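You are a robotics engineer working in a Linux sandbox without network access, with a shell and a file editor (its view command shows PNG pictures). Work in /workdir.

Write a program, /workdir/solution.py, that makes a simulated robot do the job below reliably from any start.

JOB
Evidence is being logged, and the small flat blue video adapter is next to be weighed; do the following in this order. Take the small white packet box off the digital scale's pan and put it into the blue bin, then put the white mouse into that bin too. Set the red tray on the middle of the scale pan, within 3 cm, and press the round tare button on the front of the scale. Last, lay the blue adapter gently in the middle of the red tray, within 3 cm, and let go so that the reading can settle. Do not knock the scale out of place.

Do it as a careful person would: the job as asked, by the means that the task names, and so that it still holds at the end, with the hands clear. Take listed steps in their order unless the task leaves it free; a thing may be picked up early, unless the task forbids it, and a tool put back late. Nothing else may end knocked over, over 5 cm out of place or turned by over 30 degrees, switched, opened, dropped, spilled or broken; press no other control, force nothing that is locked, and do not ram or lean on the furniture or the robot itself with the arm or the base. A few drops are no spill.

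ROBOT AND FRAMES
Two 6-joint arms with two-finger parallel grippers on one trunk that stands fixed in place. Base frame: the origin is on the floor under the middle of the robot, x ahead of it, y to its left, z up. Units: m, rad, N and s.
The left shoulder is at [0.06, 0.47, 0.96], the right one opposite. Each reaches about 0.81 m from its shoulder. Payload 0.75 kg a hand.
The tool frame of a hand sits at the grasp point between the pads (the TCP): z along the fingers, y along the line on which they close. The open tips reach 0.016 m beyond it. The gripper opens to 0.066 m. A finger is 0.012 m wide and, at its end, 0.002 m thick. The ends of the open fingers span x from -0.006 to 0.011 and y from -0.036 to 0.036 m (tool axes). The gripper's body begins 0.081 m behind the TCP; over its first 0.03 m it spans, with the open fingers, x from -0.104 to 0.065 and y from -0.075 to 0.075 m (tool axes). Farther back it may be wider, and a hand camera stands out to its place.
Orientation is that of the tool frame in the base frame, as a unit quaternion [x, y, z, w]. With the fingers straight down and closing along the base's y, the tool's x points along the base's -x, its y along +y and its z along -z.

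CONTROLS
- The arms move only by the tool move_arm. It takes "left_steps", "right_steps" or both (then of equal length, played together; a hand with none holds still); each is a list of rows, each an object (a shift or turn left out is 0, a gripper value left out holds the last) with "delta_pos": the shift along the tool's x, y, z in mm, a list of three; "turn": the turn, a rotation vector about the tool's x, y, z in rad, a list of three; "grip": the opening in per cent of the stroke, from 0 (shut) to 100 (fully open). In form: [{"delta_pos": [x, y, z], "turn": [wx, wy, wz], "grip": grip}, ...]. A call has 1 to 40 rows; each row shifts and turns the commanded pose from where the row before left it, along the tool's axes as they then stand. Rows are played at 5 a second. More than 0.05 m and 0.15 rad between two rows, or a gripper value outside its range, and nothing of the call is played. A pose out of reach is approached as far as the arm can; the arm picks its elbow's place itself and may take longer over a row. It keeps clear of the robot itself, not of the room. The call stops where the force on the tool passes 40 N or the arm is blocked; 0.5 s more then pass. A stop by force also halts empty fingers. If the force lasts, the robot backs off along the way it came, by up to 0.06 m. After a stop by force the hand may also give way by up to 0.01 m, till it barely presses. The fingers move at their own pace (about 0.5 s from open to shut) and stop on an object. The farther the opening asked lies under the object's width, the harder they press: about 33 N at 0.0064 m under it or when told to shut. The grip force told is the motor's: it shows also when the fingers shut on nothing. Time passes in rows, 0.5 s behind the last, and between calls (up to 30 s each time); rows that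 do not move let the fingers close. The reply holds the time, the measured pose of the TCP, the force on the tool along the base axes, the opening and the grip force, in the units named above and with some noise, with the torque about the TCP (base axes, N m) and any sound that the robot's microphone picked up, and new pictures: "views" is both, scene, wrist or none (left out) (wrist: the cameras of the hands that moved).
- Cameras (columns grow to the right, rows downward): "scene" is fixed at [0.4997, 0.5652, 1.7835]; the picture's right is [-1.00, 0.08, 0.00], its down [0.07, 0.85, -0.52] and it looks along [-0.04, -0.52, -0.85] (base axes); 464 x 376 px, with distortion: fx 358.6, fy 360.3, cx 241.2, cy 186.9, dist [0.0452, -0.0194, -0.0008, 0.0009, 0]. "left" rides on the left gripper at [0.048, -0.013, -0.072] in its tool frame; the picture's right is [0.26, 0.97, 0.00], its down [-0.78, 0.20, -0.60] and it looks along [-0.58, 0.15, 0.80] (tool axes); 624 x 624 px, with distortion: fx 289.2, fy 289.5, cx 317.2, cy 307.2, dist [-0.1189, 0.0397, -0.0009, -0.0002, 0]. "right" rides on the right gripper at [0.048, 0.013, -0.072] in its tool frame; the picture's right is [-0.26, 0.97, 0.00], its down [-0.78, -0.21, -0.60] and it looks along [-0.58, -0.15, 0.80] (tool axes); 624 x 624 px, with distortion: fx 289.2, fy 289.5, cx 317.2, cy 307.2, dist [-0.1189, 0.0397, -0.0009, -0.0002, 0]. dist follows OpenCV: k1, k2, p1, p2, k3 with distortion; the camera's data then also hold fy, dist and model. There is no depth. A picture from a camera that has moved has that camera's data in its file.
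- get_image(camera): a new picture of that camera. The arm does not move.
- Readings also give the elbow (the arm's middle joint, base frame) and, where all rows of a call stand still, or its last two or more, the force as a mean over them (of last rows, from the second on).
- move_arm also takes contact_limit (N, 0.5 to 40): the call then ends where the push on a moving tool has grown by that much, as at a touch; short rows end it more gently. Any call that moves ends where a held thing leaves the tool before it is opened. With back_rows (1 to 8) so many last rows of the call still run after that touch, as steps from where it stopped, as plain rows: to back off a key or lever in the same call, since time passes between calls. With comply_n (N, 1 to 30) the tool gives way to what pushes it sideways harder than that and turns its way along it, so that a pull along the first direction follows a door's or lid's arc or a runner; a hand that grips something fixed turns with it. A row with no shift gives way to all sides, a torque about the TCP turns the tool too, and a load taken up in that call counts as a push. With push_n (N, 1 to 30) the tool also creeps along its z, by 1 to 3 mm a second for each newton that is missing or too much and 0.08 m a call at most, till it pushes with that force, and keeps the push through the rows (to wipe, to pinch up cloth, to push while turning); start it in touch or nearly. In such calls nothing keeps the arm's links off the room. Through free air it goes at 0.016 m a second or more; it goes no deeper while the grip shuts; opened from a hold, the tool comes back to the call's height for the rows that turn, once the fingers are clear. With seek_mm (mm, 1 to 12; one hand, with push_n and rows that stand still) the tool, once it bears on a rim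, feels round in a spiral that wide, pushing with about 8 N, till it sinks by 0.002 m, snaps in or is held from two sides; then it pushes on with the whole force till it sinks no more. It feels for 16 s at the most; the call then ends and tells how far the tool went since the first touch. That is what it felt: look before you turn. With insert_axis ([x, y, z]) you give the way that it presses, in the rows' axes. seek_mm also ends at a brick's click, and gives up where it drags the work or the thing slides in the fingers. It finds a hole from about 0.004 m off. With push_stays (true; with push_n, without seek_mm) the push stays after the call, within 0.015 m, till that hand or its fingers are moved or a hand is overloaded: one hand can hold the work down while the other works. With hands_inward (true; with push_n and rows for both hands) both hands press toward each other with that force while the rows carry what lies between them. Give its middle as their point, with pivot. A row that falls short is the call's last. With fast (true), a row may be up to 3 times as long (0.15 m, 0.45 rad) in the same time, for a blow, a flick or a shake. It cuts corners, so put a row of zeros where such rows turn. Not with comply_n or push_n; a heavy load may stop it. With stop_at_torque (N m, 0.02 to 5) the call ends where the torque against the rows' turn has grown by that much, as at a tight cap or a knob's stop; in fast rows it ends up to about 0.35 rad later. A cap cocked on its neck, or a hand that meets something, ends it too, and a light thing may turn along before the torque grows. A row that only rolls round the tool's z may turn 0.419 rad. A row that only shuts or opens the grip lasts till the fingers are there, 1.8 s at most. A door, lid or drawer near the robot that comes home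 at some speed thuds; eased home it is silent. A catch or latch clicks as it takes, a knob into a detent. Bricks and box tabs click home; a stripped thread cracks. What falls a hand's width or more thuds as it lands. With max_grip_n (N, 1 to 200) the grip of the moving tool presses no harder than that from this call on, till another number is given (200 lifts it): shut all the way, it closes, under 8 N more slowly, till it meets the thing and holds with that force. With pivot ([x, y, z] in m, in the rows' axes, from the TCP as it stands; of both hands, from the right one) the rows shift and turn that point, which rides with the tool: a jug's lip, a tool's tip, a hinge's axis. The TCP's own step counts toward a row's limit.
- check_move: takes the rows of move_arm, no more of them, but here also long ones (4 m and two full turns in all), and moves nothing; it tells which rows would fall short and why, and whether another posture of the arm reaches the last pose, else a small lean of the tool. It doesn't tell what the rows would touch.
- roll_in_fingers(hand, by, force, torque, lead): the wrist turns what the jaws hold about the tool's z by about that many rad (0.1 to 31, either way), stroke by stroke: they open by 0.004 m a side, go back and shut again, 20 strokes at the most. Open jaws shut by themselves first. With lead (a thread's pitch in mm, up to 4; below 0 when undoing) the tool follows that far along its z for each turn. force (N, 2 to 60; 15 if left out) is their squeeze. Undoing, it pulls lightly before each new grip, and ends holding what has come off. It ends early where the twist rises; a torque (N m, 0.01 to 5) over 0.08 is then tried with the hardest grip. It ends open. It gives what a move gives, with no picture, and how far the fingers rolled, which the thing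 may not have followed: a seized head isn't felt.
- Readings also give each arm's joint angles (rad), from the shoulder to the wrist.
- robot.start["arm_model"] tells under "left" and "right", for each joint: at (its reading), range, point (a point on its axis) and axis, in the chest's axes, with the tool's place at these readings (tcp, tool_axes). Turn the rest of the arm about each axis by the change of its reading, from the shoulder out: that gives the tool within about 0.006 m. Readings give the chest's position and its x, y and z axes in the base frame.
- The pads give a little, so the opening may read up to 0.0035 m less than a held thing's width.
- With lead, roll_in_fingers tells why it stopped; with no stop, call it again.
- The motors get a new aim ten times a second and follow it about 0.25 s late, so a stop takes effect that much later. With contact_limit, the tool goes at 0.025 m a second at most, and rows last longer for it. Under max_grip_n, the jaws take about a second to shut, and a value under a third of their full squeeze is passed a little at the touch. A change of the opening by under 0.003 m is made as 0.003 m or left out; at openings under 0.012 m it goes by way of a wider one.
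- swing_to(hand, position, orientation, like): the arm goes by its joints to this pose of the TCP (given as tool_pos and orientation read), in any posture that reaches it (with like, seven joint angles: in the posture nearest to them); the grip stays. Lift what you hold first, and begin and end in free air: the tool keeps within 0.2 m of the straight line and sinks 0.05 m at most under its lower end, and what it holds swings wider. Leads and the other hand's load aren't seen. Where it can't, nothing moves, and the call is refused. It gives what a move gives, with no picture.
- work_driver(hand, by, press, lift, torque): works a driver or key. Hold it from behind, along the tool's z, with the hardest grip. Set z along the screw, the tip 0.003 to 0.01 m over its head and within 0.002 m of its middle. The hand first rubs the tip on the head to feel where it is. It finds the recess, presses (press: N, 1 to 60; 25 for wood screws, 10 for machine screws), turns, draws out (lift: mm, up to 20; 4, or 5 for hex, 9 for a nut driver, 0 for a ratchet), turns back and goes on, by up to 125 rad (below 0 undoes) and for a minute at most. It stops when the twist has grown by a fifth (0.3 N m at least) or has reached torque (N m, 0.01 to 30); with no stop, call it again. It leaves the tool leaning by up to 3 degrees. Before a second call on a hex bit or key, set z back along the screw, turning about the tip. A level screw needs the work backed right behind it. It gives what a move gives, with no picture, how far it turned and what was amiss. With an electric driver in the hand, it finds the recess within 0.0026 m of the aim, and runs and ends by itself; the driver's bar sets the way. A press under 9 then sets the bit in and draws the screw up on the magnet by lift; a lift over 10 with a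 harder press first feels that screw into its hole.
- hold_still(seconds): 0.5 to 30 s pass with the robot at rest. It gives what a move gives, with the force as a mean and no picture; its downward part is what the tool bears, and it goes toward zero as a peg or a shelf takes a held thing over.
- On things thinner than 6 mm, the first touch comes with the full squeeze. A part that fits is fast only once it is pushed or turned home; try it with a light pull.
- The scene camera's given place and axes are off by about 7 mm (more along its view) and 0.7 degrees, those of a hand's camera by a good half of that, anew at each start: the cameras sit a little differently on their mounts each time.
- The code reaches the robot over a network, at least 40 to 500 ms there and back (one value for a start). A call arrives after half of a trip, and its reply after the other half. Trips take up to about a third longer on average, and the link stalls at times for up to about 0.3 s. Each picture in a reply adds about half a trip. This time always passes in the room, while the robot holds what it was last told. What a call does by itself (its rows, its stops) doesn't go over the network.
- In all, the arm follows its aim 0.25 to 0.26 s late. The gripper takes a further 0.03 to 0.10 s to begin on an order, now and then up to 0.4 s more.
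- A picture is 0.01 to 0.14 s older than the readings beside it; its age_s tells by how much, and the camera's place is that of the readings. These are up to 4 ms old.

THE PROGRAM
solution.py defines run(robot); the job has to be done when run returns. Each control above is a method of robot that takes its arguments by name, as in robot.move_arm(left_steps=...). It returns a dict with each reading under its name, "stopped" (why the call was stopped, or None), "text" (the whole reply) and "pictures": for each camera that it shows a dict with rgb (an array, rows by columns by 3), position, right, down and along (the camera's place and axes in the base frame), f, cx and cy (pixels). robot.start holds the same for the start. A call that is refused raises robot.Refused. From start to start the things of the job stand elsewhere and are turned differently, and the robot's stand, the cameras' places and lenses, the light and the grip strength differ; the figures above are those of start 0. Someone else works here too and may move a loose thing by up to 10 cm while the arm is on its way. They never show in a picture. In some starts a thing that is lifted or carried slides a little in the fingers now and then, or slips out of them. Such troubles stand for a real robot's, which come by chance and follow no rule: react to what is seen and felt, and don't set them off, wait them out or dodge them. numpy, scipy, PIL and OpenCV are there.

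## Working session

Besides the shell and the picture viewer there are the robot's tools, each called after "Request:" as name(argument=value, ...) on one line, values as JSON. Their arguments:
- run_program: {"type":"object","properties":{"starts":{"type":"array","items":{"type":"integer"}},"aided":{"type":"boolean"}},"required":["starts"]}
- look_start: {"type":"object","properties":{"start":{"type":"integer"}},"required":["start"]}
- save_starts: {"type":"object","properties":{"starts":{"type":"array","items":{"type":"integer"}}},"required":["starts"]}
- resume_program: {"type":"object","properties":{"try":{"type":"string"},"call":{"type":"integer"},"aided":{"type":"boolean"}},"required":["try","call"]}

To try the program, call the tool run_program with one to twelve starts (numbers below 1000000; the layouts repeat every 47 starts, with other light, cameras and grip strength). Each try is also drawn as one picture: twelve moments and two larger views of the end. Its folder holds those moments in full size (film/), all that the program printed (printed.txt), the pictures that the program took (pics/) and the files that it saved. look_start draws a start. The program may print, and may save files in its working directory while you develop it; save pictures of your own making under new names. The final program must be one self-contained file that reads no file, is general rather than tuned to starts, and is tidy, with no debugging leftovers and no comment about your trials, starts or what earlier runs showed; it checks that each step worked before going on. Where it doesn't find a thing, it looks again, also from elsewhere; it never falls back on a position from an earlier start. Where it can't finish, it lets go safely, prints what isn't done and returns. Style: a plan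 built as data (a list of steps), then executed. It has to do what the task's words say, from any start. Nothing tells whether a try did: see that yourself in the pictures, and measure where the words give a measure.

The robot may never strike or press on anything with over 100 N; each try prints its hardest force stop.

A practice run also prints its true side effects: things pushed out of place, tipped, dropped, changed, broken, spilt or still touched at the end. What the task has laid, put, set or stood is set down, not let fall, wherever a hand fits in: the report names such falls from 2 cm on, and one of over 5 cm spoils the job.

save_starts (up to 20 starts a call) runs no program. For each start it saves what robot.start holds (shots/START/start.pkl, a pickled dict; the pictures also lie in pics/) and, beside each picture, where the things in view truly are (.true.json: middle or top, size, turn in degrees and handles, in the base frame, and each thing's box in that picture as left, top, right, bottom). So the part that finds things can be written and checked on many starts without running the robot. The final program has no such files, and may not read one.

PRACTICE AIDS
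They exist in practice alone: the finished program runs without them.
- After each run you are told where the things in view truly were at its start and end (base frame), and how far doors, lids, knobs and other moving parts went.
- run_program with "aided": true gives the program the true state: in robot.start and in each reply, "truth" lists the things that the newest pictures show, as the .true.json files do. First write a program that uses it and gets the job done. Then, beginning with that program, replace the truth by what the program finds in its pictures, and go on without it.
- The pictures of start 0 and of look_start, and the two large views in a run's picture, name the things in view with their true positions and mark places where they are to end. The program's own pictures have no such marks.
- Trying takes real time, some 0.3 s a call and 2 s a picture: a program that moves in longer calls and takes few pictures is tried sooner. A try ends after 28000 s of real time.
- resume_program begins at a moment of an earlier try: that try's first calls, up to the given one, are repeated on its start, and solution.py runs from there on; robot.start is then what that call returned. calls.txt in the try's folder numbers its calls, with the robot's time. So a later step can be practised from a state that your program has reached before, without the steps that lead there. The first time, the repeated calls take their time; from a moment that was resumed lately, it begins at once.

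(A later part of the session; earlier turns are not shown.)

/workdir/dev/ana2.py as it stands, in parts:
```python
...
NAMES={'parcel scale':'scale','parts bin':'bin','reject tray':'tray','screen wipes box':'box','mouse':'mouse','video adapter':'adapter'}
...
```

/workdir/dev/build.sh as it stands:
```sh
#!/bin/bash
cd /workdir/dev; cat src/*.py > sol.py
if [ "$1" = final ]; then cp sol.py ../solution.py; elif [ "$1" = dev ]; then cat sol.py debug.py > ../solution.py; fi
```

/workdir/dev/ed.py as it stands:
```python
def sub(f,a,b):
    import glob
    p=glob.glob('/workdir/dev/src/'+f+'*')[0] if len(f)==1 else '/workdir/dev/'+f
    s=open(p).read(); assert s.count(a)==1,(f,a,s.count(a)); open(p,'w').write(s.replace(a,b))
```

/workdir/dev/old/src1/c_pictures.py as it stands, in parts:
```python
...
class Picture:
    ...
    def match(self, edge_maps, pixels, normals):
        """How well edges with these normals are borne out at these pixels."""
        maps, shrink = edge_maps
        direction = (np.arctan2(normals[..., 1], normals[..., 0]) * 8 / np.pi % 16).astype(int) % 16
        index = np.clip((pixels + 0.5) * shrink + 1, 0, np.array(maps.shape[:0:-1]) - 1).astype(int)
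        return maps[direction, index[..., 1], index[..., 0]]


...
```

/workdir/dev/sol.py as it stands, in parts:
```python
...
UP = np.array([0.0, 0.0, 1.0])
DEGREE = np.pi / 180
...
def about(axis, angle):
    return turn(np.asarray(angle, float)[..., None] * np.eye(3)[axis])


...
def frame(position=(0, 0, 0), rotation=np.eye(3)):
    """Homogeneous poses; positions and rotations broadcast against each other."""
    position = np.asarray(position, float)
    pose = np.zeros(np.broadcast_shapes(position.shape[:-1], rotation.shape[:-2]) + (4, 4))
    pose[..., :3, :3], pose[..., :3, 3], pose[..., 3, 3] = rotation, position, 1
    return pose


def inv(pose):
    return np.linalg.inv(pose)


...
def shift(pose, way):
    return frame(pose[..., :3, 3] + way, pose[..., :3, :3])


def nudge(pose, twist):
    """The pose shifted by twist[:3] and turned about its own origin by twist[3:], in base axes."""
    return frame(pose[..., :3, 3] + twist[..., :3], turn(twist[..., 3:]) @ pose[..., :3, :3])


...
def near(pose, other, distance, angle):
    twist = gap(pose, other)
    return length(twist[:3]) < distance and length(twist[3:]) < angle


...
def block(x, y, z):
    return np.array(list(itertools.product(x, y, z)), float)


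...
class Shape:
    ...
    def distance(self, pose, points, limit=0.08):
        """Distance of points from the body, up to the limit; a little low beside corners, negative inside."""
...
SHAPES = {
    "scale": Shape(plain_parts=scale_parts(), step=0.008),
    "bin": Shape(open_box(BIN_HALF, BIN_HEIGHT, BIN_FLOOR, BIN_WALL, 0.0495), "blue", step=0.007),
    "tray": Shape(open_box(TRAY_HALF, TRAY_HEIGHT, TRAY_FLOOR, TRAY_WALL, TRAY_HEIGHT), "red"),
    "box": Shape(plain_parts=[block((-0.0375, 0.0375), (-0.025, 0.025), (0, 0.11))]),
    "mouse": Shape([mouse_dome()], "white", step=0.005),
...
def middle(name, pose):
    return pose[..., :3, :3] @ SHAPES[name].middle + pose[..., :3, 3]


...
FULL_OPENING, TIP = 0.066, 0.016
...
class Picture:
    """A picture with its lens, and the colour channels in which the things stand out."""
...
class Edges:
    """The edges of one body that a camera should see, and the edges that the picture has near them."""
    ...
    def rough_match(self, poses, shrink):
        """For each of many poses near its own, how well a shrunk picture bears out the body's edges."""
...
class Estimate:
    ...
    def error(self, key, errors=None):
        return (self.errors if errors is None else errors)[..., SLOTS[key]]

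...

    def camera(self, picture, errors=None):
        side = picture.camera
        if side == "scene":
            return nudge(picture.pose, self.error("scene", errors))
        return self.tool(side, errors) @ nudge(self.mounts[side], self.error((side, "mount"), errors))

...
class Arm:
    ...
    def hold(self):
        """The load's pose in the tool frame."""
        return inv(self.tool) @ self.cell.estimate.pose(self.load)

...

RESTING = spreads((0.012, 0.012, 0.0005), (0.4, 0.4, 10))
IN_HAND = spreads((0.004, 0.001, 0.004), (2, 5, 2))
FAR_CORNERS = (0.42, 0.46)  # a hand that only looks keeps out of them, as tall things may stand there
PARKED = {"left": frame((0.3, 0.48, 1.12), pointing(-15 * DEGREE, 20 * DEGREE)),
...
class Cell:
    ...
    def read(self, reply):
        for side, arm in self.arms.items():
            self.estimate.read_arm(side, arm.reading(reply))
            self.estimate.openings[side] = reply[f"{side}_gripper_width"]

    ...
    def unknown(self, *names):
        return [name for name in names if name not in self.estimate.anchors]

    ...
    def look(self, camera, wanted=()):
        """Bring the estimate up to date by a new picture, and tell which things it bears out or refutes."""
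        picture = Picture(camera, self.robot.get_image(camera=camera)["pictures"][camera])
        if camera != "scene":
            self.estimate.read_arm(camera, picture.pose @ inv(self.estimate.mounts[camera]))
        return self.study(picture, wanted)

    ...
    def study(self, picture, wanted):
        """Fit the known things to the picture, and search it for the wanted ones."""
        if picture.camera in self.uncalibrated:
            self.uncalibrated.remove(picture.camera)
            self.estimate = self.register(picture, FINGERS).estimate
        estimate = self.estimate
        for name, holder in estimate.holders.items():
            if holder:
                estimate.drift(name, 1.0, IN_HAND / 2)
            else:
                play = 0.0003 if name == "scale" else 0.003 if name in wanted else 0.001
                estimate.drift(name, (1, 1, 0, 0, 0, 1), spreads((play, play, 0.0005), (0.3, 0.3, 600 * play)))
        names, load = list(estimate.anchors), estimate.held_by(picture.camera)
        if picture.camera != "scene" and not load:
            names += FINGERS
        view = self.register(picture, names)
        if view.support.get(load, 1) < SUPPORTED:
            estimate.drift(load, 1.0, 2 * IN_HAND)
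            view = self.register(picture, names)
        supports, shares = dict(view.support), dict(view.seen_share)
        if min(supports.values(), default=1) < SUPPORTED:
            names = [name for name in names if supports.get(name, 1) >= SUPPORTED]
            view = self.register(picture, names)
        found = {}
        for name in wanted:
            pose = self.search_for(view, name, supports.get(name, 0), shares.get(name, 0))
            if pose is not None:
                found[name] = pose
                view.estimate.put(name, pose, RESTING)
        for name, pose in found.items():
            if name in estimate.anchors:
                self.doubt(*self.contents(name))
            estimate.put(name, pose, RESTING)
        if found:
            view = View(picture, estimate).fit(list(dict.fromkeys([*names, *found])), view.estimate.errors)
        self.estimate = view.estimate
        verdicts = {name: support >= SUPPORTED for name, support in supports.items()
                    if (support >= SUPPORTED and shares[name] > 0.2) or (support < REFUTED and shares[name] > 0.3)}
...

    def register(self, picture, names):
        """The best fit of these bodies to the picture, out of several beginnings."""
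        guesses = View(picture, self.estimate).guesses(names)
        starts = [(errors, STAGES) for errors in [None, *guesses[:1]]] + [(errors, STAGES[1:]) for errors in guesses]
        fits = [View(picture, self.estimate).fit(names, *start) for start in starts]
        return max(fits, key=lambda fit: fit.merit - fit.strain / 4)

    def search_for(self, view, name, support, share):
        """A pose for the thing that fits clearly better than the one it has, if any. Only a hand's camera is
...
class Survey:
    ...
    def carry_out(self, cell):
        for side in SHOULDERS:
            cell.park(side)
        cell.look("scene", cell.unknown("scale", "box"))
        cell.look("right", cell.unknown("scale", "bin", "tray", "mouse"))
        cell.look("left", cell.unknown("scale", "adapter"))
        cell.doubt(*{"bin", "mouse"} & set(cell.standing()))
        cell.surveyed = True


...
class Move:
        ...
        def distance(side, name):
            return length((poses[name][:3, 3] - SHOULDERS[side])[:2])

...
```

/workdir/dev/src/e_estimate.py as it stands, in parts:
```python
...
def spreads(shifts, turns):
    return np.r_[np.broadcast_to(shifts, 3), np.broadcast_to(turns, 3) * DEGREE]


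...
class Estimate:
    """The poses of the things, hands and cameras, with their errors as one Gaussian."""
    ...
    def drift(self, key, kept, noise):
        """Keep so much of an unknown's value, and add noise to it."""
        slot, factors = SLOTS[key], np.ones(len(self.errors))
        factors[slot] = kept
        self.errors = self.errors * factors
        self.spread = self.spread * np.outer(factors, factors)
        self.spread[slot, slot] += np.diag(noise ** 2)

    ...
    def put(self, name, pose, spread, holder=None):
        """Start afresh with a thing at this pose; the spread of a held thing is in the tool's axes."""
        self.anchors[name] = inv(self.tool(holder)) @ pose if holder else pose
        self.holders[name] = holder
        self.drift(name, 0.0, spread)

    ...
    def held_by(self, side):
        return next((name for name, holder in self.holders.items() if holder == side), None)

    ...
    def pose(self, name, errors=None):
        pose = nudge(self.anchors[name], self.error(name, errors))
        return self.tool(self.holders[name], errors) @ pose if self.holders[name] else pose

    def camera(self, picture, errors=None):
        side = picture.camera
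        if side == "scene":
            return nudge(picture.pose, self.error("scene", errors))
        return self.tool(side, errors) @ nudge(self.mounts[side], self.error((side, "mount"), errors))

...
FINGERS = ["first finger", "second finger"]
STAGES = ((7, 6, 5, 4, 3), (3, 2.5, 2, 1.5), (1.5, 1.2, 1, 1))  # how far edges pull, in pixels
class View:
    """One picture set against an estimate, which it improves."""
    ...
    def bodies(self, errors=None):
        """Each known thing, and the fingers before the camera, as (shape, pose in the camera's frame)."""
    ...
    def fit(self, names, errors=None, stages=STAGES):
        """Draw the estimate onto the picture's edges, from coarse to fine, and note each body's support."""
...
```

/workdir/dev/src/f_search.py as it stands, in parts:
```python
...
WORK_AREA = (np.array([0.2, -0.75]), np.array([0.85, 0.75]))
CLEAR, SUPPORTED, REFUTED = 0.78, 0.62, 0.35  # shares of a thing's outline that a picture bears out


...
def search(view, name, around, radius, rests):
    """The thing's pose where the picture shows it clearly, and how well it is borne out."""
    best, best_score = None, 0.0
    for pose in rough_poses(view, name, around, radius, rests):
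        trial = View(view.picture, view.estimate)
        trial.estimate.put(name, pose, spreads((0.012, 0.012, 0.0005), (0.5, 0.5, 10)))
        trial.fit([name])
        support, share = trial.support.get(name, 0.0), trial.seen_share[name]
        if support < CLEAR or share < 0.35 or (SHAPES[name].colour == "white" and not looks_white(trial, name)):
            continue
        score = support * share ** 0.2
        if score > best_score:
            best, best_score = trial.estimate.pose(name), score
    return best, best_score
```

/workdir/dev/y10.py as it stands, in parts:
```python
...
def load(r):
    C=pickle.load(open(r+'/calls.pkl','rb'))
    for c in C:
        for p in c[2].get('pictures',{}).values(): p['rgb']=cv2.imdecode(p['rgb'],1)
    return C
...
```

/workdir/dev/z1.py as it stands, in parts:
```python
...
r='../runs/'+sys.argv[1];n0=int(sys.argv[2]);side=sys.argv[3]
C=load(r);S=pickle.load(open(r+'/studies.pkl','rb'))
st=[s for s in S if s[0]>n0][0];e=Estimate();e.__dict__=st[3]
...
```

```bash
cd /workdir/dev; cat > z3.py <<'EOF'
import re,glob,numpy as np,collections
H=collections.defaultdict(list)
for f in sorted(glob.glob('../runs/01[234]*/dbg.txt')):
    held={}
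    for l in open(f):
        m=re.match(r'#(\d+) look (\w+)',l)
        if not m or m[2]=='scene': continue
        for x in re.finditer(r'\| (\w+)([!?]?) ([-\d.]+)/([\d.]+) \((\S+) (\S+) (\S+) y(\S+) t(\d+)/(\d+)\)',l):
            e=np.array(x.group(5,6,7),float);sup=float(x[3]);H[x[1]].append(sup)
            if sup<0.93 or abs(e[2])>5 or abs(int(x[9])-int(x[10]))>6: print(f[8:-8],m[1],m[2],x[0])
for k,v in H.items(): print(k,len(v),np.percentile(v,[2,5,10,25,50]))
EOF
python3 z3.py
```

```text
012_start0 74 right | mou 0.66/1.0 (-0 -3 2 y0 t1/0)
012_start0 77 right | mou 0.78/1.0 (-1 -2 4 y0 t9/11)
012_start0 82 right | mou 0.89/1.0 (-0 -1 4 y-0 t10/10)
012_start31 45 right | mou 0.86/0.9 (7 3 1 y0 t3/3)
012_start31 49 right | mou 0.80/0.9 (9 4 4 y2 t13/12)
012_start31 55 right | mou 0.90/0.9 (8 3 3 y1 t16/14)
012_start31 105 left | ada 0.80/1.0 (2 6 -1 y1 t1/0)
012_start31 107 left | ada 0.63/1.0 (5 4 -1 y2 t4/4)
012_start31 112 left | ada 0.67/1.0 (5 5 -1 y2 t3/3)
012_start45 21 left | box 0.66/0.8 (7 -1 6 y0 t5/4)
012_start45 26 left | box 0.72/0.8 (6 4 5 y2 t4/4)
012_start45 48 right | mou? 0.46/1.0 (2 -0 2 y0 t0/1)
012_start45 51 right | mou 0.69/1.0 (-2 -1 1 y3 t12/15)
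012_start45 56 right | mou 0.81/0.9 (1 -0 -0 y1 t14/18)
012_start45 79 right | tra! 0.00/1.0 (354 -100 766 y-42 t0/90)
012_start45 81 right | tra! 0.00/1.0 (354 -100 766 y-42 t0/90)
012_start45 83 right | tra! 0.00/1.0 (354 -99 766 y-42 t0/90)
012_start7 45 right | mou 0.66/1.0 (3 -3 3 y-0 t3/0)
012_start7 48 right | mou 0.75/1.0 (4 -4 4 y0 t3/1)
012_start7 53 right | mou 0.80/1.0 (4 -3 3 y0 t3/2)
012_start7 68 right | tra 0.76/0.3 (4 -4 0 y0 t1/1)
012_start7 71 right | tra 0.76/0.3 (6 -2 -1 y-1 t1/1)
012_start7 76 right | tra 0.77/0.3 (5 -2 -1 y0 t0/1)
013_start10 48 right | mou 0.78/1.0 (-1 -1 2 y0 t3/1)
013_start10 51 right | mou 0.78/1.0 (1 -3 2 y-1 t10/7)
013_start10 56 right | mou 0.82/1.0 (1 -2 2 y-1 t10/7)
013_start10 59 right | mou 0.81/1.0 (1 -2 3 y-0 t14/12)
013_start10 66 right | mou 0.81/1.0 (-1 -1 3 y-1 t10/10)
013_start10 74 right | mou 0.88/0.9 (-1 -1 3 y-1 t12/12)
013_start10 84 right | mou 0.85/0.9 (-2 -0 4 y-0 t9/12)
013_start10 91 right | mou 0.92/0.9 (-1 1 3 y-1 t11/13)
013_start10 101 right | mou 0.77/0.9 (-3 1 4 y-1 t10/15)
013_start10 106 right | mou 0.85/0.9 (-3 2 3 y-2 t11/15)
013_start10 116 right | mou 0.89/0.9 (-3 2 4 y-3 t11/25)
013_start10 121 right | mou 0.83/0.9 (-4 2 4 y-4 t10/22)
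013_start10 131 right | mou 0.75/0.9 (-3 2 4 y-3 t11/21)
013_start10 138 right | mou 0.91/0.9 (-3 3 4 y-4 t11/20)
013_start10 161 right | tra 0.70/0.3 (-3 -2 1 y2 t2/1)
013_start10 164 right | tra 0.65/0.3 (-3 -0 1 y3 t4/5)
013_start10 169 right | tra 0.65/0.3 (-3 -0 -0 y1 t2/3)
013_start10 198 left | ada 0.92/0.7 (-6 4 -0 y0 t0/0)
013_start10 202 left | ada 0.87/0.8 (-2 2 3 y-0 t2/2)
013_start11 22 left | box 0.82/1.0 (5 -3 10 y-0 t2/3)
013_start11 27 left | box 0.85/1.0 (3 -5 9 y-0 t0/1)
013_start11 68 right | mou 0.71/1.0 (3 -3 2 y-1 t3/0)
013_start11 71 right | mou 0.71/1.0 (3 -6 5 y-1 t5/3)
013_start11 76 right | mou 0.85/1.0 (5 -3 3 y-2 t8/6)
013_start12 50 right | mou 0.91/1.0 (7 -3 2 y-1 t1/0)
013_start12 53 right | mou 0.92/1.0 (7 -4 5 y-2 t2/1)
013_start12 58 right | mou 0.82/1.0 (6 -5 4 y-1 t2/3)
013_start12 79 right | tra 0.92/0.4 (8 -3 0 y-2 t2/3)
013_start14 46 right | mou 0.62/1.0 (-3 3 1 y0 t1/0)
013_start14 48 right | mou 0.72/1.0 (0 5 3 y-0 t4/3)
013_start14 53 right | mou 0.82/1.0 (-0 4 2 y-0 t4/4)
013_start15 52 right | mou 0.58/0.9 (-3 -5 3 y-0 t4/0)
013_start15 54 right | mou 0.71/1.0 (-2 -5 5 y0 t2/2)
013_start15 59 right | mou 0.87/1.0 (-3 -4 3 y1 t2/2)
013_start15 117 left | ada 0.91/0.7 (1 -6 -0 y-1 t0/0)
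013_start16 43 right | mou 0.66/1.0 (0 -5 1 y-1 t0/0)
013_start16 45 right | mou 0.61/1.0 (1 -7 3 y-1 t8/6)
013_start16 50 right | mou 0.79/1.0 (1 -7 2 y-1 t6/4)
013_start16 65 right | tra 0.72/0.3 (0 -6 1 y0 t1/0)
013_start16 69 right | tra 0.75/0.3 (4 -6 -1 y0 t2/2)
013_start16 74 right | tra 0.72/0.3 (4 -7 -1 y0 t2/2)
013_start17 42 right | mou 0.67/1.0 (4 -0 -1 y0 t1/0)
013_start17 45 right | mou 0.67/0.9 (4 1 4 y1 t6/4)
013_start17 50 right | mou 0.85/0.9 (4 0 4 y1 t5/6)
013_start17 59 right | mou 0.67/0.9 (4 1 5 y1 t7/5)
013_start17 64 right | mou 0.89/0.9 (4 1 4 y1 t6/6)
013_start17 74 right | mou 0.79/1.0 (4 1 4 y1 t7/4)
013_start17 79 right | mou 0.91/1.0 (4 0 4 y-0 t8/4)
013_start17 95 right | tra 0.91/0.3 (4 -0 -1 y0 t1/0)
013_start26 70 right | mou? 0.18/1.0 (-6 -1 0 y-179 t0/0)
013_start26 72 right | mou 0.69/1.0 (-1 -2 3 y179 t16/23)
013_start26 77 right | mou 0.69/1.0 (-2 -0 1 y178 t23/28)
013_start26 122 left | tra? 0.89/0.2 (2 1 1 y-0 t2/0)
013_start26 124 left | tra? 0.89/0.2 (1 -1 2 y-0 t1/2)
013_start26 130 left | tra? 0.89/0.2 (-0 -1 2 y-1 t0/3)
013_start45 86 left | mou 0.79/1.0 (2 -0 0 y-1 t1/0)
013_start45 90 left | mou 0.87/0.9 (0 0 4 y-2 t19/18)
013_start45 97 left | mou 0.90/0.9 (2 1 4 y-1 t20/20)
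013_start45 118 right | tra 0.78/0.3 (-0 2 19 y1 t6/13)
013_start45 123 right | tra 0.69/0.4 (1 1 20 y2 t7/10)
013_start45 141 left | tra 0.82/0.3 (1 0 1 y-1 t1/0)
013_start45 143 left | tra 0.82/0.3 (1 2 1 y-1 t1/1)
013_start45 148 left | tra 0.82/0.3 (1 2 2 y-1 t0/1)
013_start45 175 left | ada 0.93/0.7 (3 1 6 y-1 t2/0)
013_start6 51 right | box 1.00/0.8 (4 2 -0 y1 t0/180)
013_start6 66 right | mou 0.72/1.0 (3 -3 3 y-0 t5/0)
013_start6 70 right | mou 0.69/1.0 (1 -2 5 y2 t30/24)
013_start6 70 right | box 0.94/0.5 (3 1 -0 y1 t0/180)
013_start6 78 right | mou 0.81/1.0 (2 -2 4 y3 t28/27)
013_start6 78 right | box 0.97/0.4 (3 0 -0 y1 t0/180)
013_start6 83 right | box 0.99/1.0 (3 1 0 y1 t0/180)
013_start6 97 right | box? 1.00/0.1 (3 0 -0 y1 t0/180)
013_start6 107 right | tra 0.92/0.3 (4 -1 0 y1 t2/1)
013_start9 50 right | mou 0.63/1.0 (1 -7 -0 y-1 t2/0)
013_start9 53 right | mou 0.69/1.0 (1 -10 4 y-1 t2/2)
013_start9 59 right | mou 0.83/1.0 (2 -10 3 y0 t2/1)
013_start9 75 right | tra 0.66/0.3 (-3 -7 1 y-0 t1/1)
013_start9 78 right | tra 0.66/0.3 (5 -7 1 y-0 t2/2)
013_start9 86 right | tra 0.66/0.3 (5 -8 0 y-0 t1/1)
014_start18 47 right | mou 0.81/1.0 (1 -3 2 y-1 t3/0)
014_start18 49 right | mou 0.84/1.0 (1 -4 3 y-0 t11/14)
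014_start18 54 right | mou 0.86/1.0 (1 -5 3 y-0 t10/13)
014_start18 70 right | tra 0.66/0.3 (1 -4 0 y0 t1/0)
014_start18 73 right | tra 0.66/0.3 (3 -3 -1 y2 t2/2)
014_start18 78 right | tra 0.64/0.3 (4 -3 -1 y1 t1/1)
014_start19 45 right | mou? 0.35/0.9 (-2 -5 2 y-0 t0/0)
014_start19 49 right | mou 0.79/0.9 (1 -3 6 y0 t7/5)
014_start19 54 right | mou 0.84/1.0 (1 -3 4 y1 t6/6)
014_start19 106 left | ada 0.92/0.7 (2 -1 -0 y-0 t2/1)
014_start20 46 right | mou 0.63/1.0 (6 -4 1 y-0 t1/1)
014_start20 49 right | mou 0.72/1.0 (6 -3 1 y-0 t10/7)
014_start20 54 right | mou 0.81/1.0 (7 -5 3 y-1 t10/7)
014_start21 27 right | box 0.85/0.6 (5 1 13 y-1 t4/8)
014_start21 32 right | box 0.82/0.6 (6 0 13 y-1 t1/2)
014_start21 50 right | mou 0.87/1.0 (5 -5 3 y-1 t1/0)
014_start21 53 right | mou 0.81/1.0 (6 -6 5 y-1 t4/5)
014_start21 58 right | mou 0.89/1.0 (5 -6 3 y-0 t4/7)
014_start21 76 right | tra 0.73/0.3 (5 -7 0 y1 t1/0)
014_start21 79 right | tra 0.71/0.3 (7 -5 0 y1 t4/5)
014_start21 87 right | tra 0.66/0.3 (7 -4 0 y0 t3/3)
014_start22 43 right | mou 0.82/1.0 (6 -3 2 y1 t1/0)
014_start22 46 right | mou 0.89/1.0 (6 -2 5 y-1 t11/10)
014_start22 51 right | mou 0.90/1.0 (7 -3 3 y-1 t10/10)
014_start22 112 left | ada 0.77/0.8 (6 2 1 y-1 t3/4)
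014_start24 54 right | mou 0.53/1.0 (-1 4 -3 y0 t7/1)
014_start24 57 right | mou 0.70/1.0 (0 3 3 y-0 t1/5)
014_start24 62 right | mou 0.84/1.0 (0 3 1 y0 t1/2)
014_start25 43 right | mou 0.76/1.0 (1 -4 1 y-1 t1/0)
014_start25 45 right | mou 0.65/1.0 (0 -6 4 y-2 t13/12)
014_start25 50 right | mou 0.86/1.0 (0 -6 4 y-2 t12/13)
014_start25 65 right | tra 0.89/0.3 (-0 -6 -0 y-1 t1/1)
014_start30 70 right | mou 0.64/0.9 (-1 -4 -0 y2 t2/0)
014_start30 73 right | mou 0.69/0.9 (-1 -2 1 y2 t14/17)
014_start30 78 right | mou 0.80/0.9 (-1 -3 0 y2 t14/17)
014_start30 122 left | tra 0.91/0.2 (0 -1 1 y-0 t1/2)
014_start30 127 left | tra 0.90/0.2 (1 0 2 y-0 t0/1)
014_start30 152 left | ada 0.92/0.8 (-4 3 0 y-0 t2/0)
014_start30 154 left | ada 0.87/0.8 (-3 -0 0 y-0 t1/2)
014_start30 159 left | ada 0.85/0.8 (-2 0 0 y-0 t1/3)
014_start34 78 right | mou 0.74/1.0 (-1 -0 2 y1 t1/0)
014_start34 81 right | mou 0.79/1.0 (-1 0 5 y1 t20/19)
014_start34 86 right | mou 0.84/1.0 (-1 3 5 y1 t19/19)
014_start34 104 right | tra 0.63/0.3 (-2 -2 1 y1 t0/0)
014_start34 108 right | tra 0.65/0.3 (-3 1 3 y1 t1/0)
014_start34 113 right | tra 0.71/0.3 (-2 2 1 y1 t2/3)
014_start34 130 left | tra 0.87/0.2 (-3 3 1 y-1 t1/0)
014_start34 132 left | tra 0.82/0.2 (-3 2 1 y-1 t1/0)
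014_start34 138 left | tra 0.88/0.2 (-2 3 1 y-1 t1/1)
014_start36 53 left | box 0.80/0.9 (4 10 36 y0 t1/0)
014_start36 56 left | box 0.74/0.9 (2 5 44 y1 t1/1)
014_start36 64 left | box 0.79/0.9 (4 6 37 y2 t1/0)
014_start36 72 left | box 0.80/0.9 (4 6 33 y3 t1/0)
014_start6 22 left | box 0.77/1.0 (4 3 18 y2 t1/0)
014_start6 25 left | box 0.76/0.9 (3 -3 26 y3 t7/8)
014_start6 30 left | box 0.83/0.9 (5 2 22 y3 t3/3)
014_start6 84 right | box? 0.12/0.7 (9 0 -31 y1 t3/43)
014_start6 93 right | box? 0.08/0.7 (7 22 1 y7 t1/51)
014_start6 99 right | box! 0.15/0.6 (-6 6 3 y6 t1/41)
014_start6 105 right | box! 0.17/0.6 (26 31 18 y-7 t0/90)
014_start6 124 right | box 1.00/0.8 (5 2 1 y-2 t81/99)
014_start6 129 right | box 0.97/0.7 (6 2 1 y-3 t83/96)
014_start6 145 right | mou 0.70/1.0 (3 1 1 y-0 t1/0)
014_start6 148 right | mou 0.87/0.9 (0 1 2 y-1 t32/33)
014_start6 154 right | mou 0.91/0.9 (3 1 3 y-1 t31/36)
014_start6 197 left | tra 0.82/0.2 (1 3 1 y-1 t1/0)
014_start6 199 left | tra 0.71/0.2 (1 2 -0 y-1 t1/1)
014_start6 204 left | tra 0.77/0.2 (-0 2 1 y-1 t1/1)
014_start9 46 right | mou 0.60/1.0 (-1 -7 1 y-1 t1/0)
014_start9 48 right | mou? 0.51/1.0 (1 -11 3 y-2 t2/1)
014_start9 53 right | mou 0.84/1.0 (2 -10 3 y-0 t4/3)
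014_start9 73 right | tra 0.88/0.3 (6 -6 2 y-0 t2/0)
box 128 [0.1608 0.747  0.82   0.97   1.    ]
mou 93 [0.4424 0.56   0.63   0.69   0.8   ]
tra 94 [0.     0.6465 0.66   0.76   0.945 ]
ada 72 [0.712  0.8275 0.911  0.95   0.965 ]
```

```bash
cd /workdir/dev; cp -r src old/src_c; cat > /tmp/e1.py <<'EOF'
from ed import sub
# register as a free function
sub('i','''    def register(self, picture, names):
        """The best fit of these bodies to the picture, out of several beginnings."""
        guesses = View(picture, self.estimate).guesses(names)
        starts = [(errors, STAGES) for errors in [None, *guesses[:1]]] + [(errors, STAGES[1:]) for errors in guesses]
        fits = [View(picture, self.estimate).fit(names, *start) for start in starts]
        return max(fits, key=lambda fit: fit.merit - fit.strain / 4)

''','')
open('src/e_estimate.py','a').write('''

def register(picture, estimate, names):
    """The best fit of these bodies to the picture, out of several beginnings."""
    guesses = View(picture, estimate).guesses(names)
    starts = [(errors, STAGES) for errors in [None, *guesses[:1]]] + [(errors, STAGES[1:]) for errors in guesses]
    fits = [View(picture, estimate).fit(names, *start) for start in starts]
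    return max(fits, key=lambda fit: fit.merit - fit.strain / 4)
''')
sub('i','''RESTING = spreads((0.012, 0.012, 0.0005), (0.4, 0.4, 10))
IN_HAND = spreads((0.004, 0.001, 0.004), (2, 5, 2))
''','')
sub('f','''CLEAR, SUPPORTED, REFUTED = 0.78, 0.62, 0.35  # shares of a thing's outline that a picture bears out
''','''SURE, CLEAR, SUPPORTED, REFUTED = 0.92, 0.78, 0.62, 0.35  # shares of a thing's outline that a picture bears out
ANYWHERE = spreads((0.05, 0.05, 0.0005), (0.4, 0.4, 20))
RESTING = spreads((0.012, 0.012, 0.0005), (0.4, 0.4, 10))
IN_HAND = spreads((0.004, 0.001, 0.004), (2, 5, 2))
''')
sub('f','''trial.estimate.put(name, pose, spreads((0.012, 0.012, 0.0005), (0.5, 0.5, 10)))''','''trial.estimate.put(name, pose, RESTING)''')
open('src/f_search.py','a').write('''

def slid_hold(picture, estimate, name):
    """The held thing's pose in the tool frame, if the picture shows that it has slid or turned between the pads."""
    view, shape, side = register(picture, estimate, [name]), SHAPES[name], picture.camera
    support = view.support.get(name, 1)
    if support > SURE:
        return None
    tool, others = inv(estimate.camera(picture)) @ estimate.tool(side), view.bodies()
    hold = inv(tool) @ others.pop(name)[1]
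    steps = np.arange(-0.04, 0.041, 0.002)
    ranked = []
    for angle in np.arange(-60, 61, 3) * DEGREE:
        turned = frame(rotation=about(1, angle)) @ hold
        edges, holds = Edges(picture, shape, tool @ turned, others.values()), shift(turned, block(steps, [0], steps))
        if edges.outline.sum() >= 8:
            scores = edges.rough_match(tool @ holds, 3)
            ranked.append((scores.max(), holds[scores.argmax()]))
    best, to_beat = None, max(support + 0.1, CLEAR)
    for _, hold in sorted(ranked, key=lambda entry: -entry[0])[:8]:
        trial = View(picture, estimate)
        trial.estimate.put(name, estimate.tool(side) @ hold, IN_HAND, side)
        if trial.fit([name]).support.get(name, 0) > to_beat and trial.seen_share[name] > view.seen_share[name] / 2:
            best, to_beat = inv(trial.estimate.tool(side)) @ trial.estimate.pose(name), trial.support[name]
    return best
''')
sub('i','''            self.estimate = self.register(picture, FINGERS).estimate''','''            self.estimate = register(picture, self.estimate, FINGERS).estimate''')
sub('i','''        view = self.register(picture, names)
        if view.support.get(load, 1) < SUPPORTED:
            estimate.drift(load, 1.0, 2 * IN_HAND)
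            view = self.register(picture, names)
        supports''','''        if load and (hold := slid_hold(picture, estimate, load)) is not None:
            estimate.put(load, estimate.tool(picture.camera) @ hold, IN_HAND, picture.camera)
        view = register(picture, estimate, names)
        if view.support.get("scale", 1) < CLEAR:
            loosened = copy.deepcopy(estimate)
            loosened.drift("scale", 1.0, spreads((0.015, 0.015, 0), (0, 0, 2)))
            other = register(picture, loosened, names)
            if other.support.get("scale", 0) > max(SURE, view.support["scale"] + 0.2) and other.seen_share["scale"] > 0.25:
                estimate, view = loosened, other
        supports''')
sub('i','''            view = self.register(picture, names)
        found = {}''','''            view = register(picture, estimate, names)
        found = {}''')
sub('i','''            estimate.put(name, pose, RESTING)
        if found:''','''            estimate.put(name, pose, ANYWHERE)
        if found:''')
sub('j','''        cell.look("left", cell.unknown("scale", "adapter"))
''','''        cell.look("scene", cell.unknown("bin", "tray"))
        cell.look("left", cell.unknown("scale", "adapter"))
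''')
EOF
PYTHONPATH=. python3 /tmp/e1.py; export OMP_NUM_THREADS=1; bash build.sh; cat > z4.py <<'EOF'
from y10 import *
import sys
from multiprocessing import Pool
NM=NAMES
def one(r):
    C=load(r);S=pickle.load(open(r+'/studies.pkl','rb'));out=[]
    for n,cam,wanted,d,sought,surv in S:
        e=Estimate();e.__dict__=d;name=e.held_by(cam)
        if not name: continue
        t=[t for t in C[n][2].get('truth') or [] if NM.get(t['name'])==name]
        pic=Picture(cam,C[n][2]['pictures'][cam]);e.drift(name,1.0,IN_HAND/2)
        t0=time.process_time();h=slid_hold(pic,e,name);t1=time.process_time()-t0
        if h is None:
            if name=='box' and t1>1: out.append('%s #%d %s none %.1fs'%(r[8:],n,name,t1))
            continue
        a=register(pic,e,list(e.anchors));e.put(name,e.tool(cam)@h,IN_HAND,cam);b=register(pic,e,list(e.anchors))
        o='%s #%d %s %.1fs'%(r[8:],n,name,t1)
        for v in(a,b):
            p=v.estimate.pose(name);o+=' | %.2f/%.1f'%(v.support.get(name,-1),v.seen_share[name])
            if t: o+=' %s t%.0f/%.0f'%(np.round((middle(name,p)-t[0]['centre'])*1000),np.degrees(np.arccos(p[2,2])),t[0]['tilt'])
        out.append(o)
    return out
with Pool(2) as p:
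    for o in p.imap(one,sorted(glob.glob('../runs/'+sys.argv[1]))):
        for l in o: print(l,flush=True)
EOF
time python3 z4.py '014*'
```

```text
014_start18 #70 tray 0.8s | 0.66/0.3 [ 1. -5.  0.] t1/0 | 0.83/0.2 [ 0. 48. 23.] t57/0
014_start21 #32 box 0.6s | 0.81/0.6 [ 6.  0. 12.] t1/2 | 0.95/0.5 [ 6. -0. -0.] t1/2
014_start21 #79 tray 0.7s | 0.71/0.3 [ 6. -7.  1.] t3/5 | 0.70/0.3 [ 8. -4. -1.] t5/5
014_start21 #87 tray 0.8s | 0.67/0.3 [ 7. -4.  0.] t3/3 | 0.69/0.3 [ 8. -4. -0.] t4/3
014_start30 #78 mouse 0.7s | 0.87/0.9 [-0. -2.  2.] t14/17 | 0.97/0.9 [ 0. -3.  3.] t16/17
014_start36 #56 box 0.6s | 0.76/0.9 [ 2.  4. 42.] t1/1 | 0.94/0.9 [-17. -43.  40.] t56/1
014_start36 #64 box 0.6s | 0.81/0.9 [ 3.  6. 35.] t1/0 | 0.94/0.9 [ -5. -44.  54.] t63/0
014_start6 #25 box 0.6s | 0.64/0.9 [ 2. -2. 27.] t2/8 | 0.83/0.8 [ 3. -3. 25.] t8/8
014_start6 #84 box 0.6s | 0.36/0.6 [  8.   0. -32.] t3/43 | 0.96/1.0 [ 3. -0.  1.] t45/43
real	0m47.530s
user	1m24.758s
sys	0m0.802s
```

```bash
cd /workdir/runs; python3 -c "
import cv2,numpy as np
ims=[cv2.imread(f) for f in ('014_start36/v053.jpg','014_start36/v056.jpg','014_start21/v027.jpg','014_start18/v070.jpg','013_start45/v118.jpg','014_start34/v104.jpg')]
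cv2.imwrite('/tmp/m.png',np.vstack([np.hstack(ims[:3]),np.hstack(ims[3:])]))"
```

```text
(no output)
```

View /tmp/m.png

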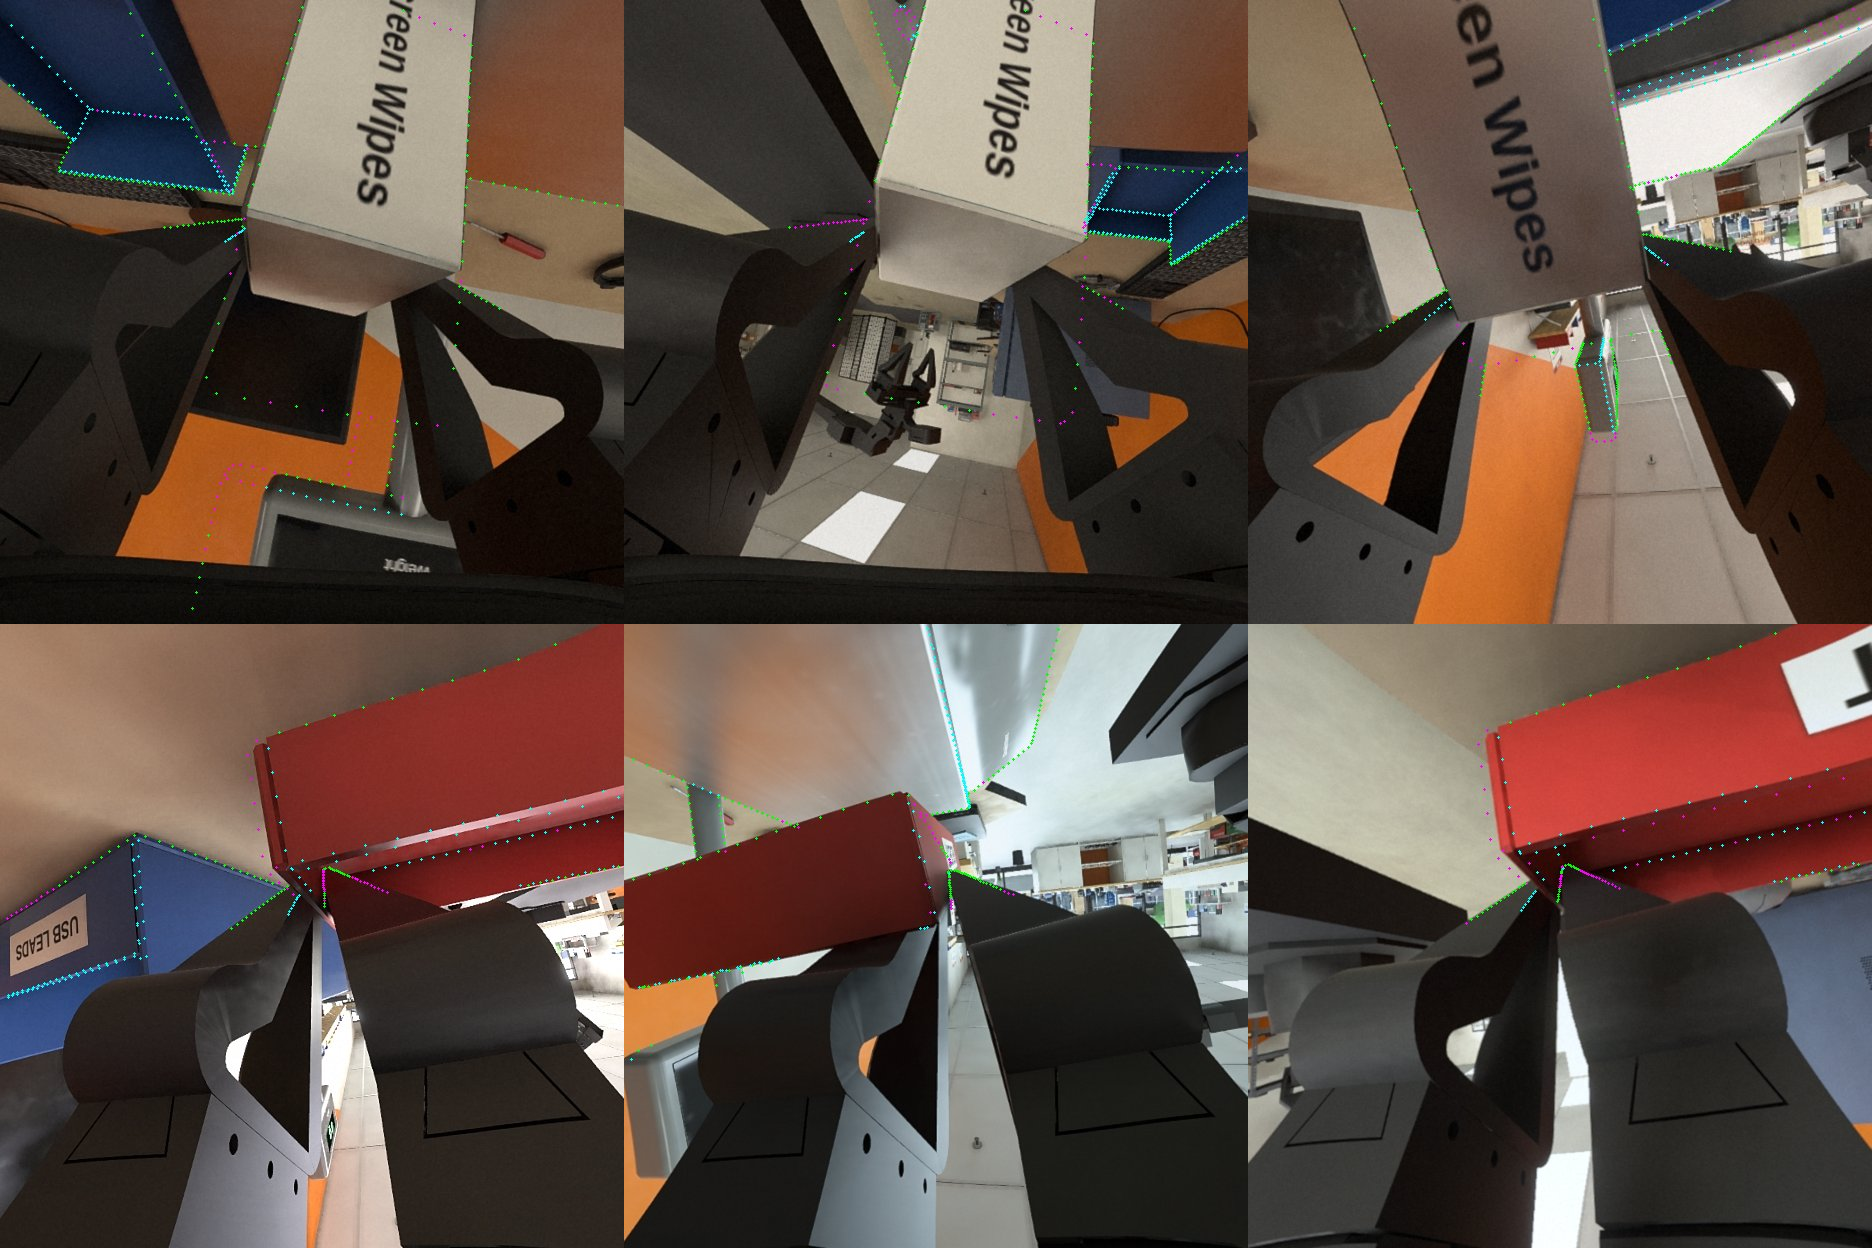

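```bash
cd /workdir/dev; python3 - <<'EOF'
s=open('src/f_search.py').read()
s=s[:s.index('def slid_hold')]+'''def slid_hold(picture, estimate, name):
    """The held thing's pose in the tool frame, if the picture shows that it has slid or turned between the pads."""
    view, shape, side = register(picture, estimate, [name]), SHAPES[name], picture.camera
    support = view.support.get(name, 1)
    if support > (SURE if name == "box" else SUPPORTED):  # a box that slides keeps its long edges where they were
        return None
    tool, others = inv(estimate.camera(picture)) @ estimate.tool(side), view.bodies()
    hold = inv(tool) @ others.pop(name)[1]
    steps, ranked = block(range(-3, 4), [0], range(-3, 4)), []
    for angle, slide in itertools.product(np.arange(-60, 61, 5) * DEGREE, 0.014 * steps):
        slid = frame(slide, about(1, angle)) @ hold
        if shape.distance(slid, [TIP * UP / 2])[0] < 0.012:
            edges, holds = Edges(picture, shape, tool @ slid, others.values()), shift(slid, 0.002 * steps)
            if edges.seen_share > view.seen_share[name] / 2:
                scores = edges.rough_match(tool @ holds, 3) - 0.15 * abs(angle)
                ranked.append((scores.max(), angle, holds[scores.argmax()]))
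    best, to_beat = None, np.clip(support + 0.05, 0.85, 1)
    for _, angle, hold in sorted(ranked, key=lambda entry: -entry[0])[:12]:
        trial = View(picture, estimate)
        trial.estimate.put(name, estimate.tool(side) @ hold, IN_HAND, side)
        score = trial.fit([name], stages=STAGES[1:]).support.get(name, 0) - 0.1 * abs(angle)
        if score > to_beat:
            best, to_beat = inv(trial.estimate.tool(side)) @ trial.estimate.pose(name), score
    return best
'''
open('src/f_search.py','w').write(s)
EOF
export OMP_NUM_THREADS=1; bash build.sh;time python3 z4.py '014*'
```

```text
014_start21 #27 box 1.5s | 0.85/0.6 [ 5.  1. 13.] t4/8 | 0.96/0.5 [ 5. -1. -1.] t7/8
014_start21 #32 box 1.5s | 0.81/0.6 [ 6.  0. 12.] t1/2 | 0.95/0.5 [ 6. -1. -0.] t1/2
014_start36 #53 box 1.9s | 0.79/0.9 [ 4. 10. 39.] t2/0 | 1.00/0.6 [3. 9. 1.] t1/0
014_start36 #56 box 2.0s | 0.76/0.9 [ 2.  4. 42.] t1/1 | 1.00/0.6 [2. 5. 3.] t0/1
014_start36 #64 box 1.9s | 0.81/0.9 [ 3.  6. 35.] t1/0 | 1.00/0.6 [3. 6. 3.] t1/0
014_start36 #72 box 2.1s | 0.81/0.9 [ 3.  6. 31.] t1/0 | 0.99/0.6 [2. 6. 2.] t1/0
014_start6 #25 box 1.8s | 0.65/0.9 [ 2. -2. 27.] t2/8 | 1.00/0.7 [ 3. -0.  2.] t8/8
014_start6 #30 box 1.7s | 0.81/0.9 [ 5.  2. 23.] t3/3 | 1.00/0.7 [5. 1. 2.] t3/3
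014_start6 #84 box 1.6s | 0.34/0.6 [ 11.   0. -36.] t4/43 | 0.90/1.0 [ 3. -0.  1.] t44/43
014_start6 #93 box none 1.5s
014_start6 #99 box none 1.8s
real	0m37.963s
user	1m13.261s
sys	0m0.958s
```

```bash
cd /workdir/dev; python3 - <<'EOF'
from ed import sub
s=open('src/f_search.py').read()
s=s[:s.index('def slid_hold')]+'''def seen_hold(picture, estimate, name):
    """The held thing's pose in the tool frame as the picture shows it, however it has slid between the pads."""
    view, shape, side = register(picture, estimate, [name]), SHAPES[name], picture.camera
    best, support = view.estimate.hold(name), view.support.get(name, 1)
    if support > (SURE if name == "box" else SUPPORTED):  # a box that slides keeps its long edges where they were
        return best
    tool = inv(estimate.camera(picture)) @ estimate.tool(side)
    others = [body for key, body in view.bodies().items() if key != name]
    steps, ranked = block(range(-3, 4), [0], range(-3, 4)), []
    for angle, slide in itertools.product(np.arange(-60, 61, 5) * DEGREE, 0.014 * steps):
        slid = frame(slide, about(1, angle)) @ best
        if shape.distance(slid, [TIP * UP / 2])[0] < 0.012:
            edges, holds = Edges(picture, shape, tool @ slid, others), shift(slid, 0.002 * steps)
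            if edges.seen_share > view.seen_share[name] / 2:
                scores = edges.rough_match(tool @ holds, 3) - 0.15 * abs(angle)
                ranked.append((scores.max(), angle, holds[scores.argmax()]))
    best, to_beat = estimate.hold(name), max(support + 0.05, 0.85)
    for _, angle, hold in sorted(ranked, key=lambda entry: -entry[0])[:12]:
        trial = View(picture, estimate)
        trial.estimate.put(name, estimate.tool(side) @ hold, IN_HAND, side)
        score = trial.fit([name], stages=STAGES[1:]).support.get(name, 0) - 0.1 * abs(angle)
        if score > to_beat:
            best, to_beat = trial.estimate.hold(name), score
    return best
'''
open('src/f_search.py','w').write(s)
sub('e','''    def camera(self, picture''','''    def hold(self, name):
        """A held thing's pose in the tool frame."""
        return nudge(self.anchors[name], self.error(name))

    def camera(self, picture''')
sub('h','''        """The load's pose in the tool frame."""
        return inv(self.tool) @ self.cell.estimate.pose(self.load)''','''        return self.cell.estimate.hold(self.load)''')
sub('i','''        if load and (hold := slid_hold(picture, estimate, load)) is not None:
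''','''        if load and not near(hold := seen_hold(picture, estimate, load), estimate.hold(load), 0.005, 6 * DEGREE):
''')
EOF
sed -i 's/h=slid_hold(pic,e,name)/h=seen_hold(pic,e,name)/; s/if h is None:/if near(h,e.hold(name),0.005,6*DEGREE):/' z4.py
export OMP_NUM_THREADS=1; bash build.sh;time python3 z4.py '014*'; python3 rp.py 014_start36
```

```text
014_start21 #27 box 1.5s | 0.85/0.6 [ 5.  1. 13.] t4/8 | 0.96/0.5 [ 7. -2.  2.] t7/8
014_start21 #32 box 1.6s | 0.81/0.6 [ 6.  0. 12.] t1/2 | 0.98/0.5 [ 6. -1. -0.] t1/2
014_start36 #53 box 2.0s | 0.79/0.9 [ 4. 10. 39.] t2/0 | 1.00/0.6 [3. 9. 1.] t1/0
014_start36 #56 box 2.1s | 0.76/0.9 [ 2.  4. 42.] t1/1 | 1.00/0.6 [2. 5. 3.] t0/1
014_start36 #64 box 2.2s | 0.81/0.9 [ 3.  6. 35.] t1/0 | 0.99/0.6 [3. 6. 3.] t1/0
014_start36 #72 box 2.1s | 0.81/0.9 [ 3.  6. 31.] t1/0 | 1.00/0.6 [2. 6. 1.] t1/0
014_start6 #22 box 0.2s | 0.78/1.0 [ 4.  3. 18.] t1/0 | 0.99/0.9 [ 3.  3. -0.] t1/0
014_start6 #25 box 2.2s | 0.64/0.9 [ 2. -2. 27.] t2/8 | 1.00/0.7 [ 3. -0.  2.] t8/8
014_start6 #30 box 1.9s | 0.82/0.9 [ 5.  2. 23.] t4/3 | 1.00/0.7 [5. 1. 2.] t3/3
014_start6 #84 box 1.9s | 0.36/0.6 [  8.   0. -32.] t3/43 | 0.93/1.0 [ 2. -0.  1.] t44/43
014_start6 #93 box none 1.6s
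014_start6 #99 box none 1.8s
014_start6 #129 box 0.2s | 0.98/0.7 [6. 1. 1.] t84/96 | 0.98/0.7 [6. 1. 1.] t84/96
014_start36 survey 39  sca(-3 -3) bin(-5 26) tra(-6 16) box(-3 -1) mou(-9 36) ada(1 -2)
   #7 right ['bin'] 36  sca(-3 -6) bin(-2 21) tra(-5 14) box(-4 -5) mou(-10 29) ada(2 -5) box bin mou
   #9 right ['mouse'] 30  sca(-3 -10) bin(-2 18) tra(-5 10) box(-5 -8) mou(-7 20) ada(1 -9) box bin mou
   #12 right ['box'] 28  sca(-2 -9) bin(-1 16) tra(-4 9) box(-2 -9) mou(-6 18) ada(1 -8) sca box bin!
   #15 right ['box'] 26  sca(0 -8) bin(1 16) tra(-1 9) box(2 -7) mou(-3 18) ada(2 -7) sca box
   #19 right ['box'] 16  sca(-1 4) bin(1 8) tra(-1 8) box(2 -0) mou(-3 15) ada(2 -7) sca box bin
   #24 right ['box'] 13  sca(-1 4) bin(1 7) tra(-0 8) box(-1 2) mou(-3 15) ada(2 -7) sca box bin
real	0m40.815s
user	1m17.249s
sys	0m0.856s
```

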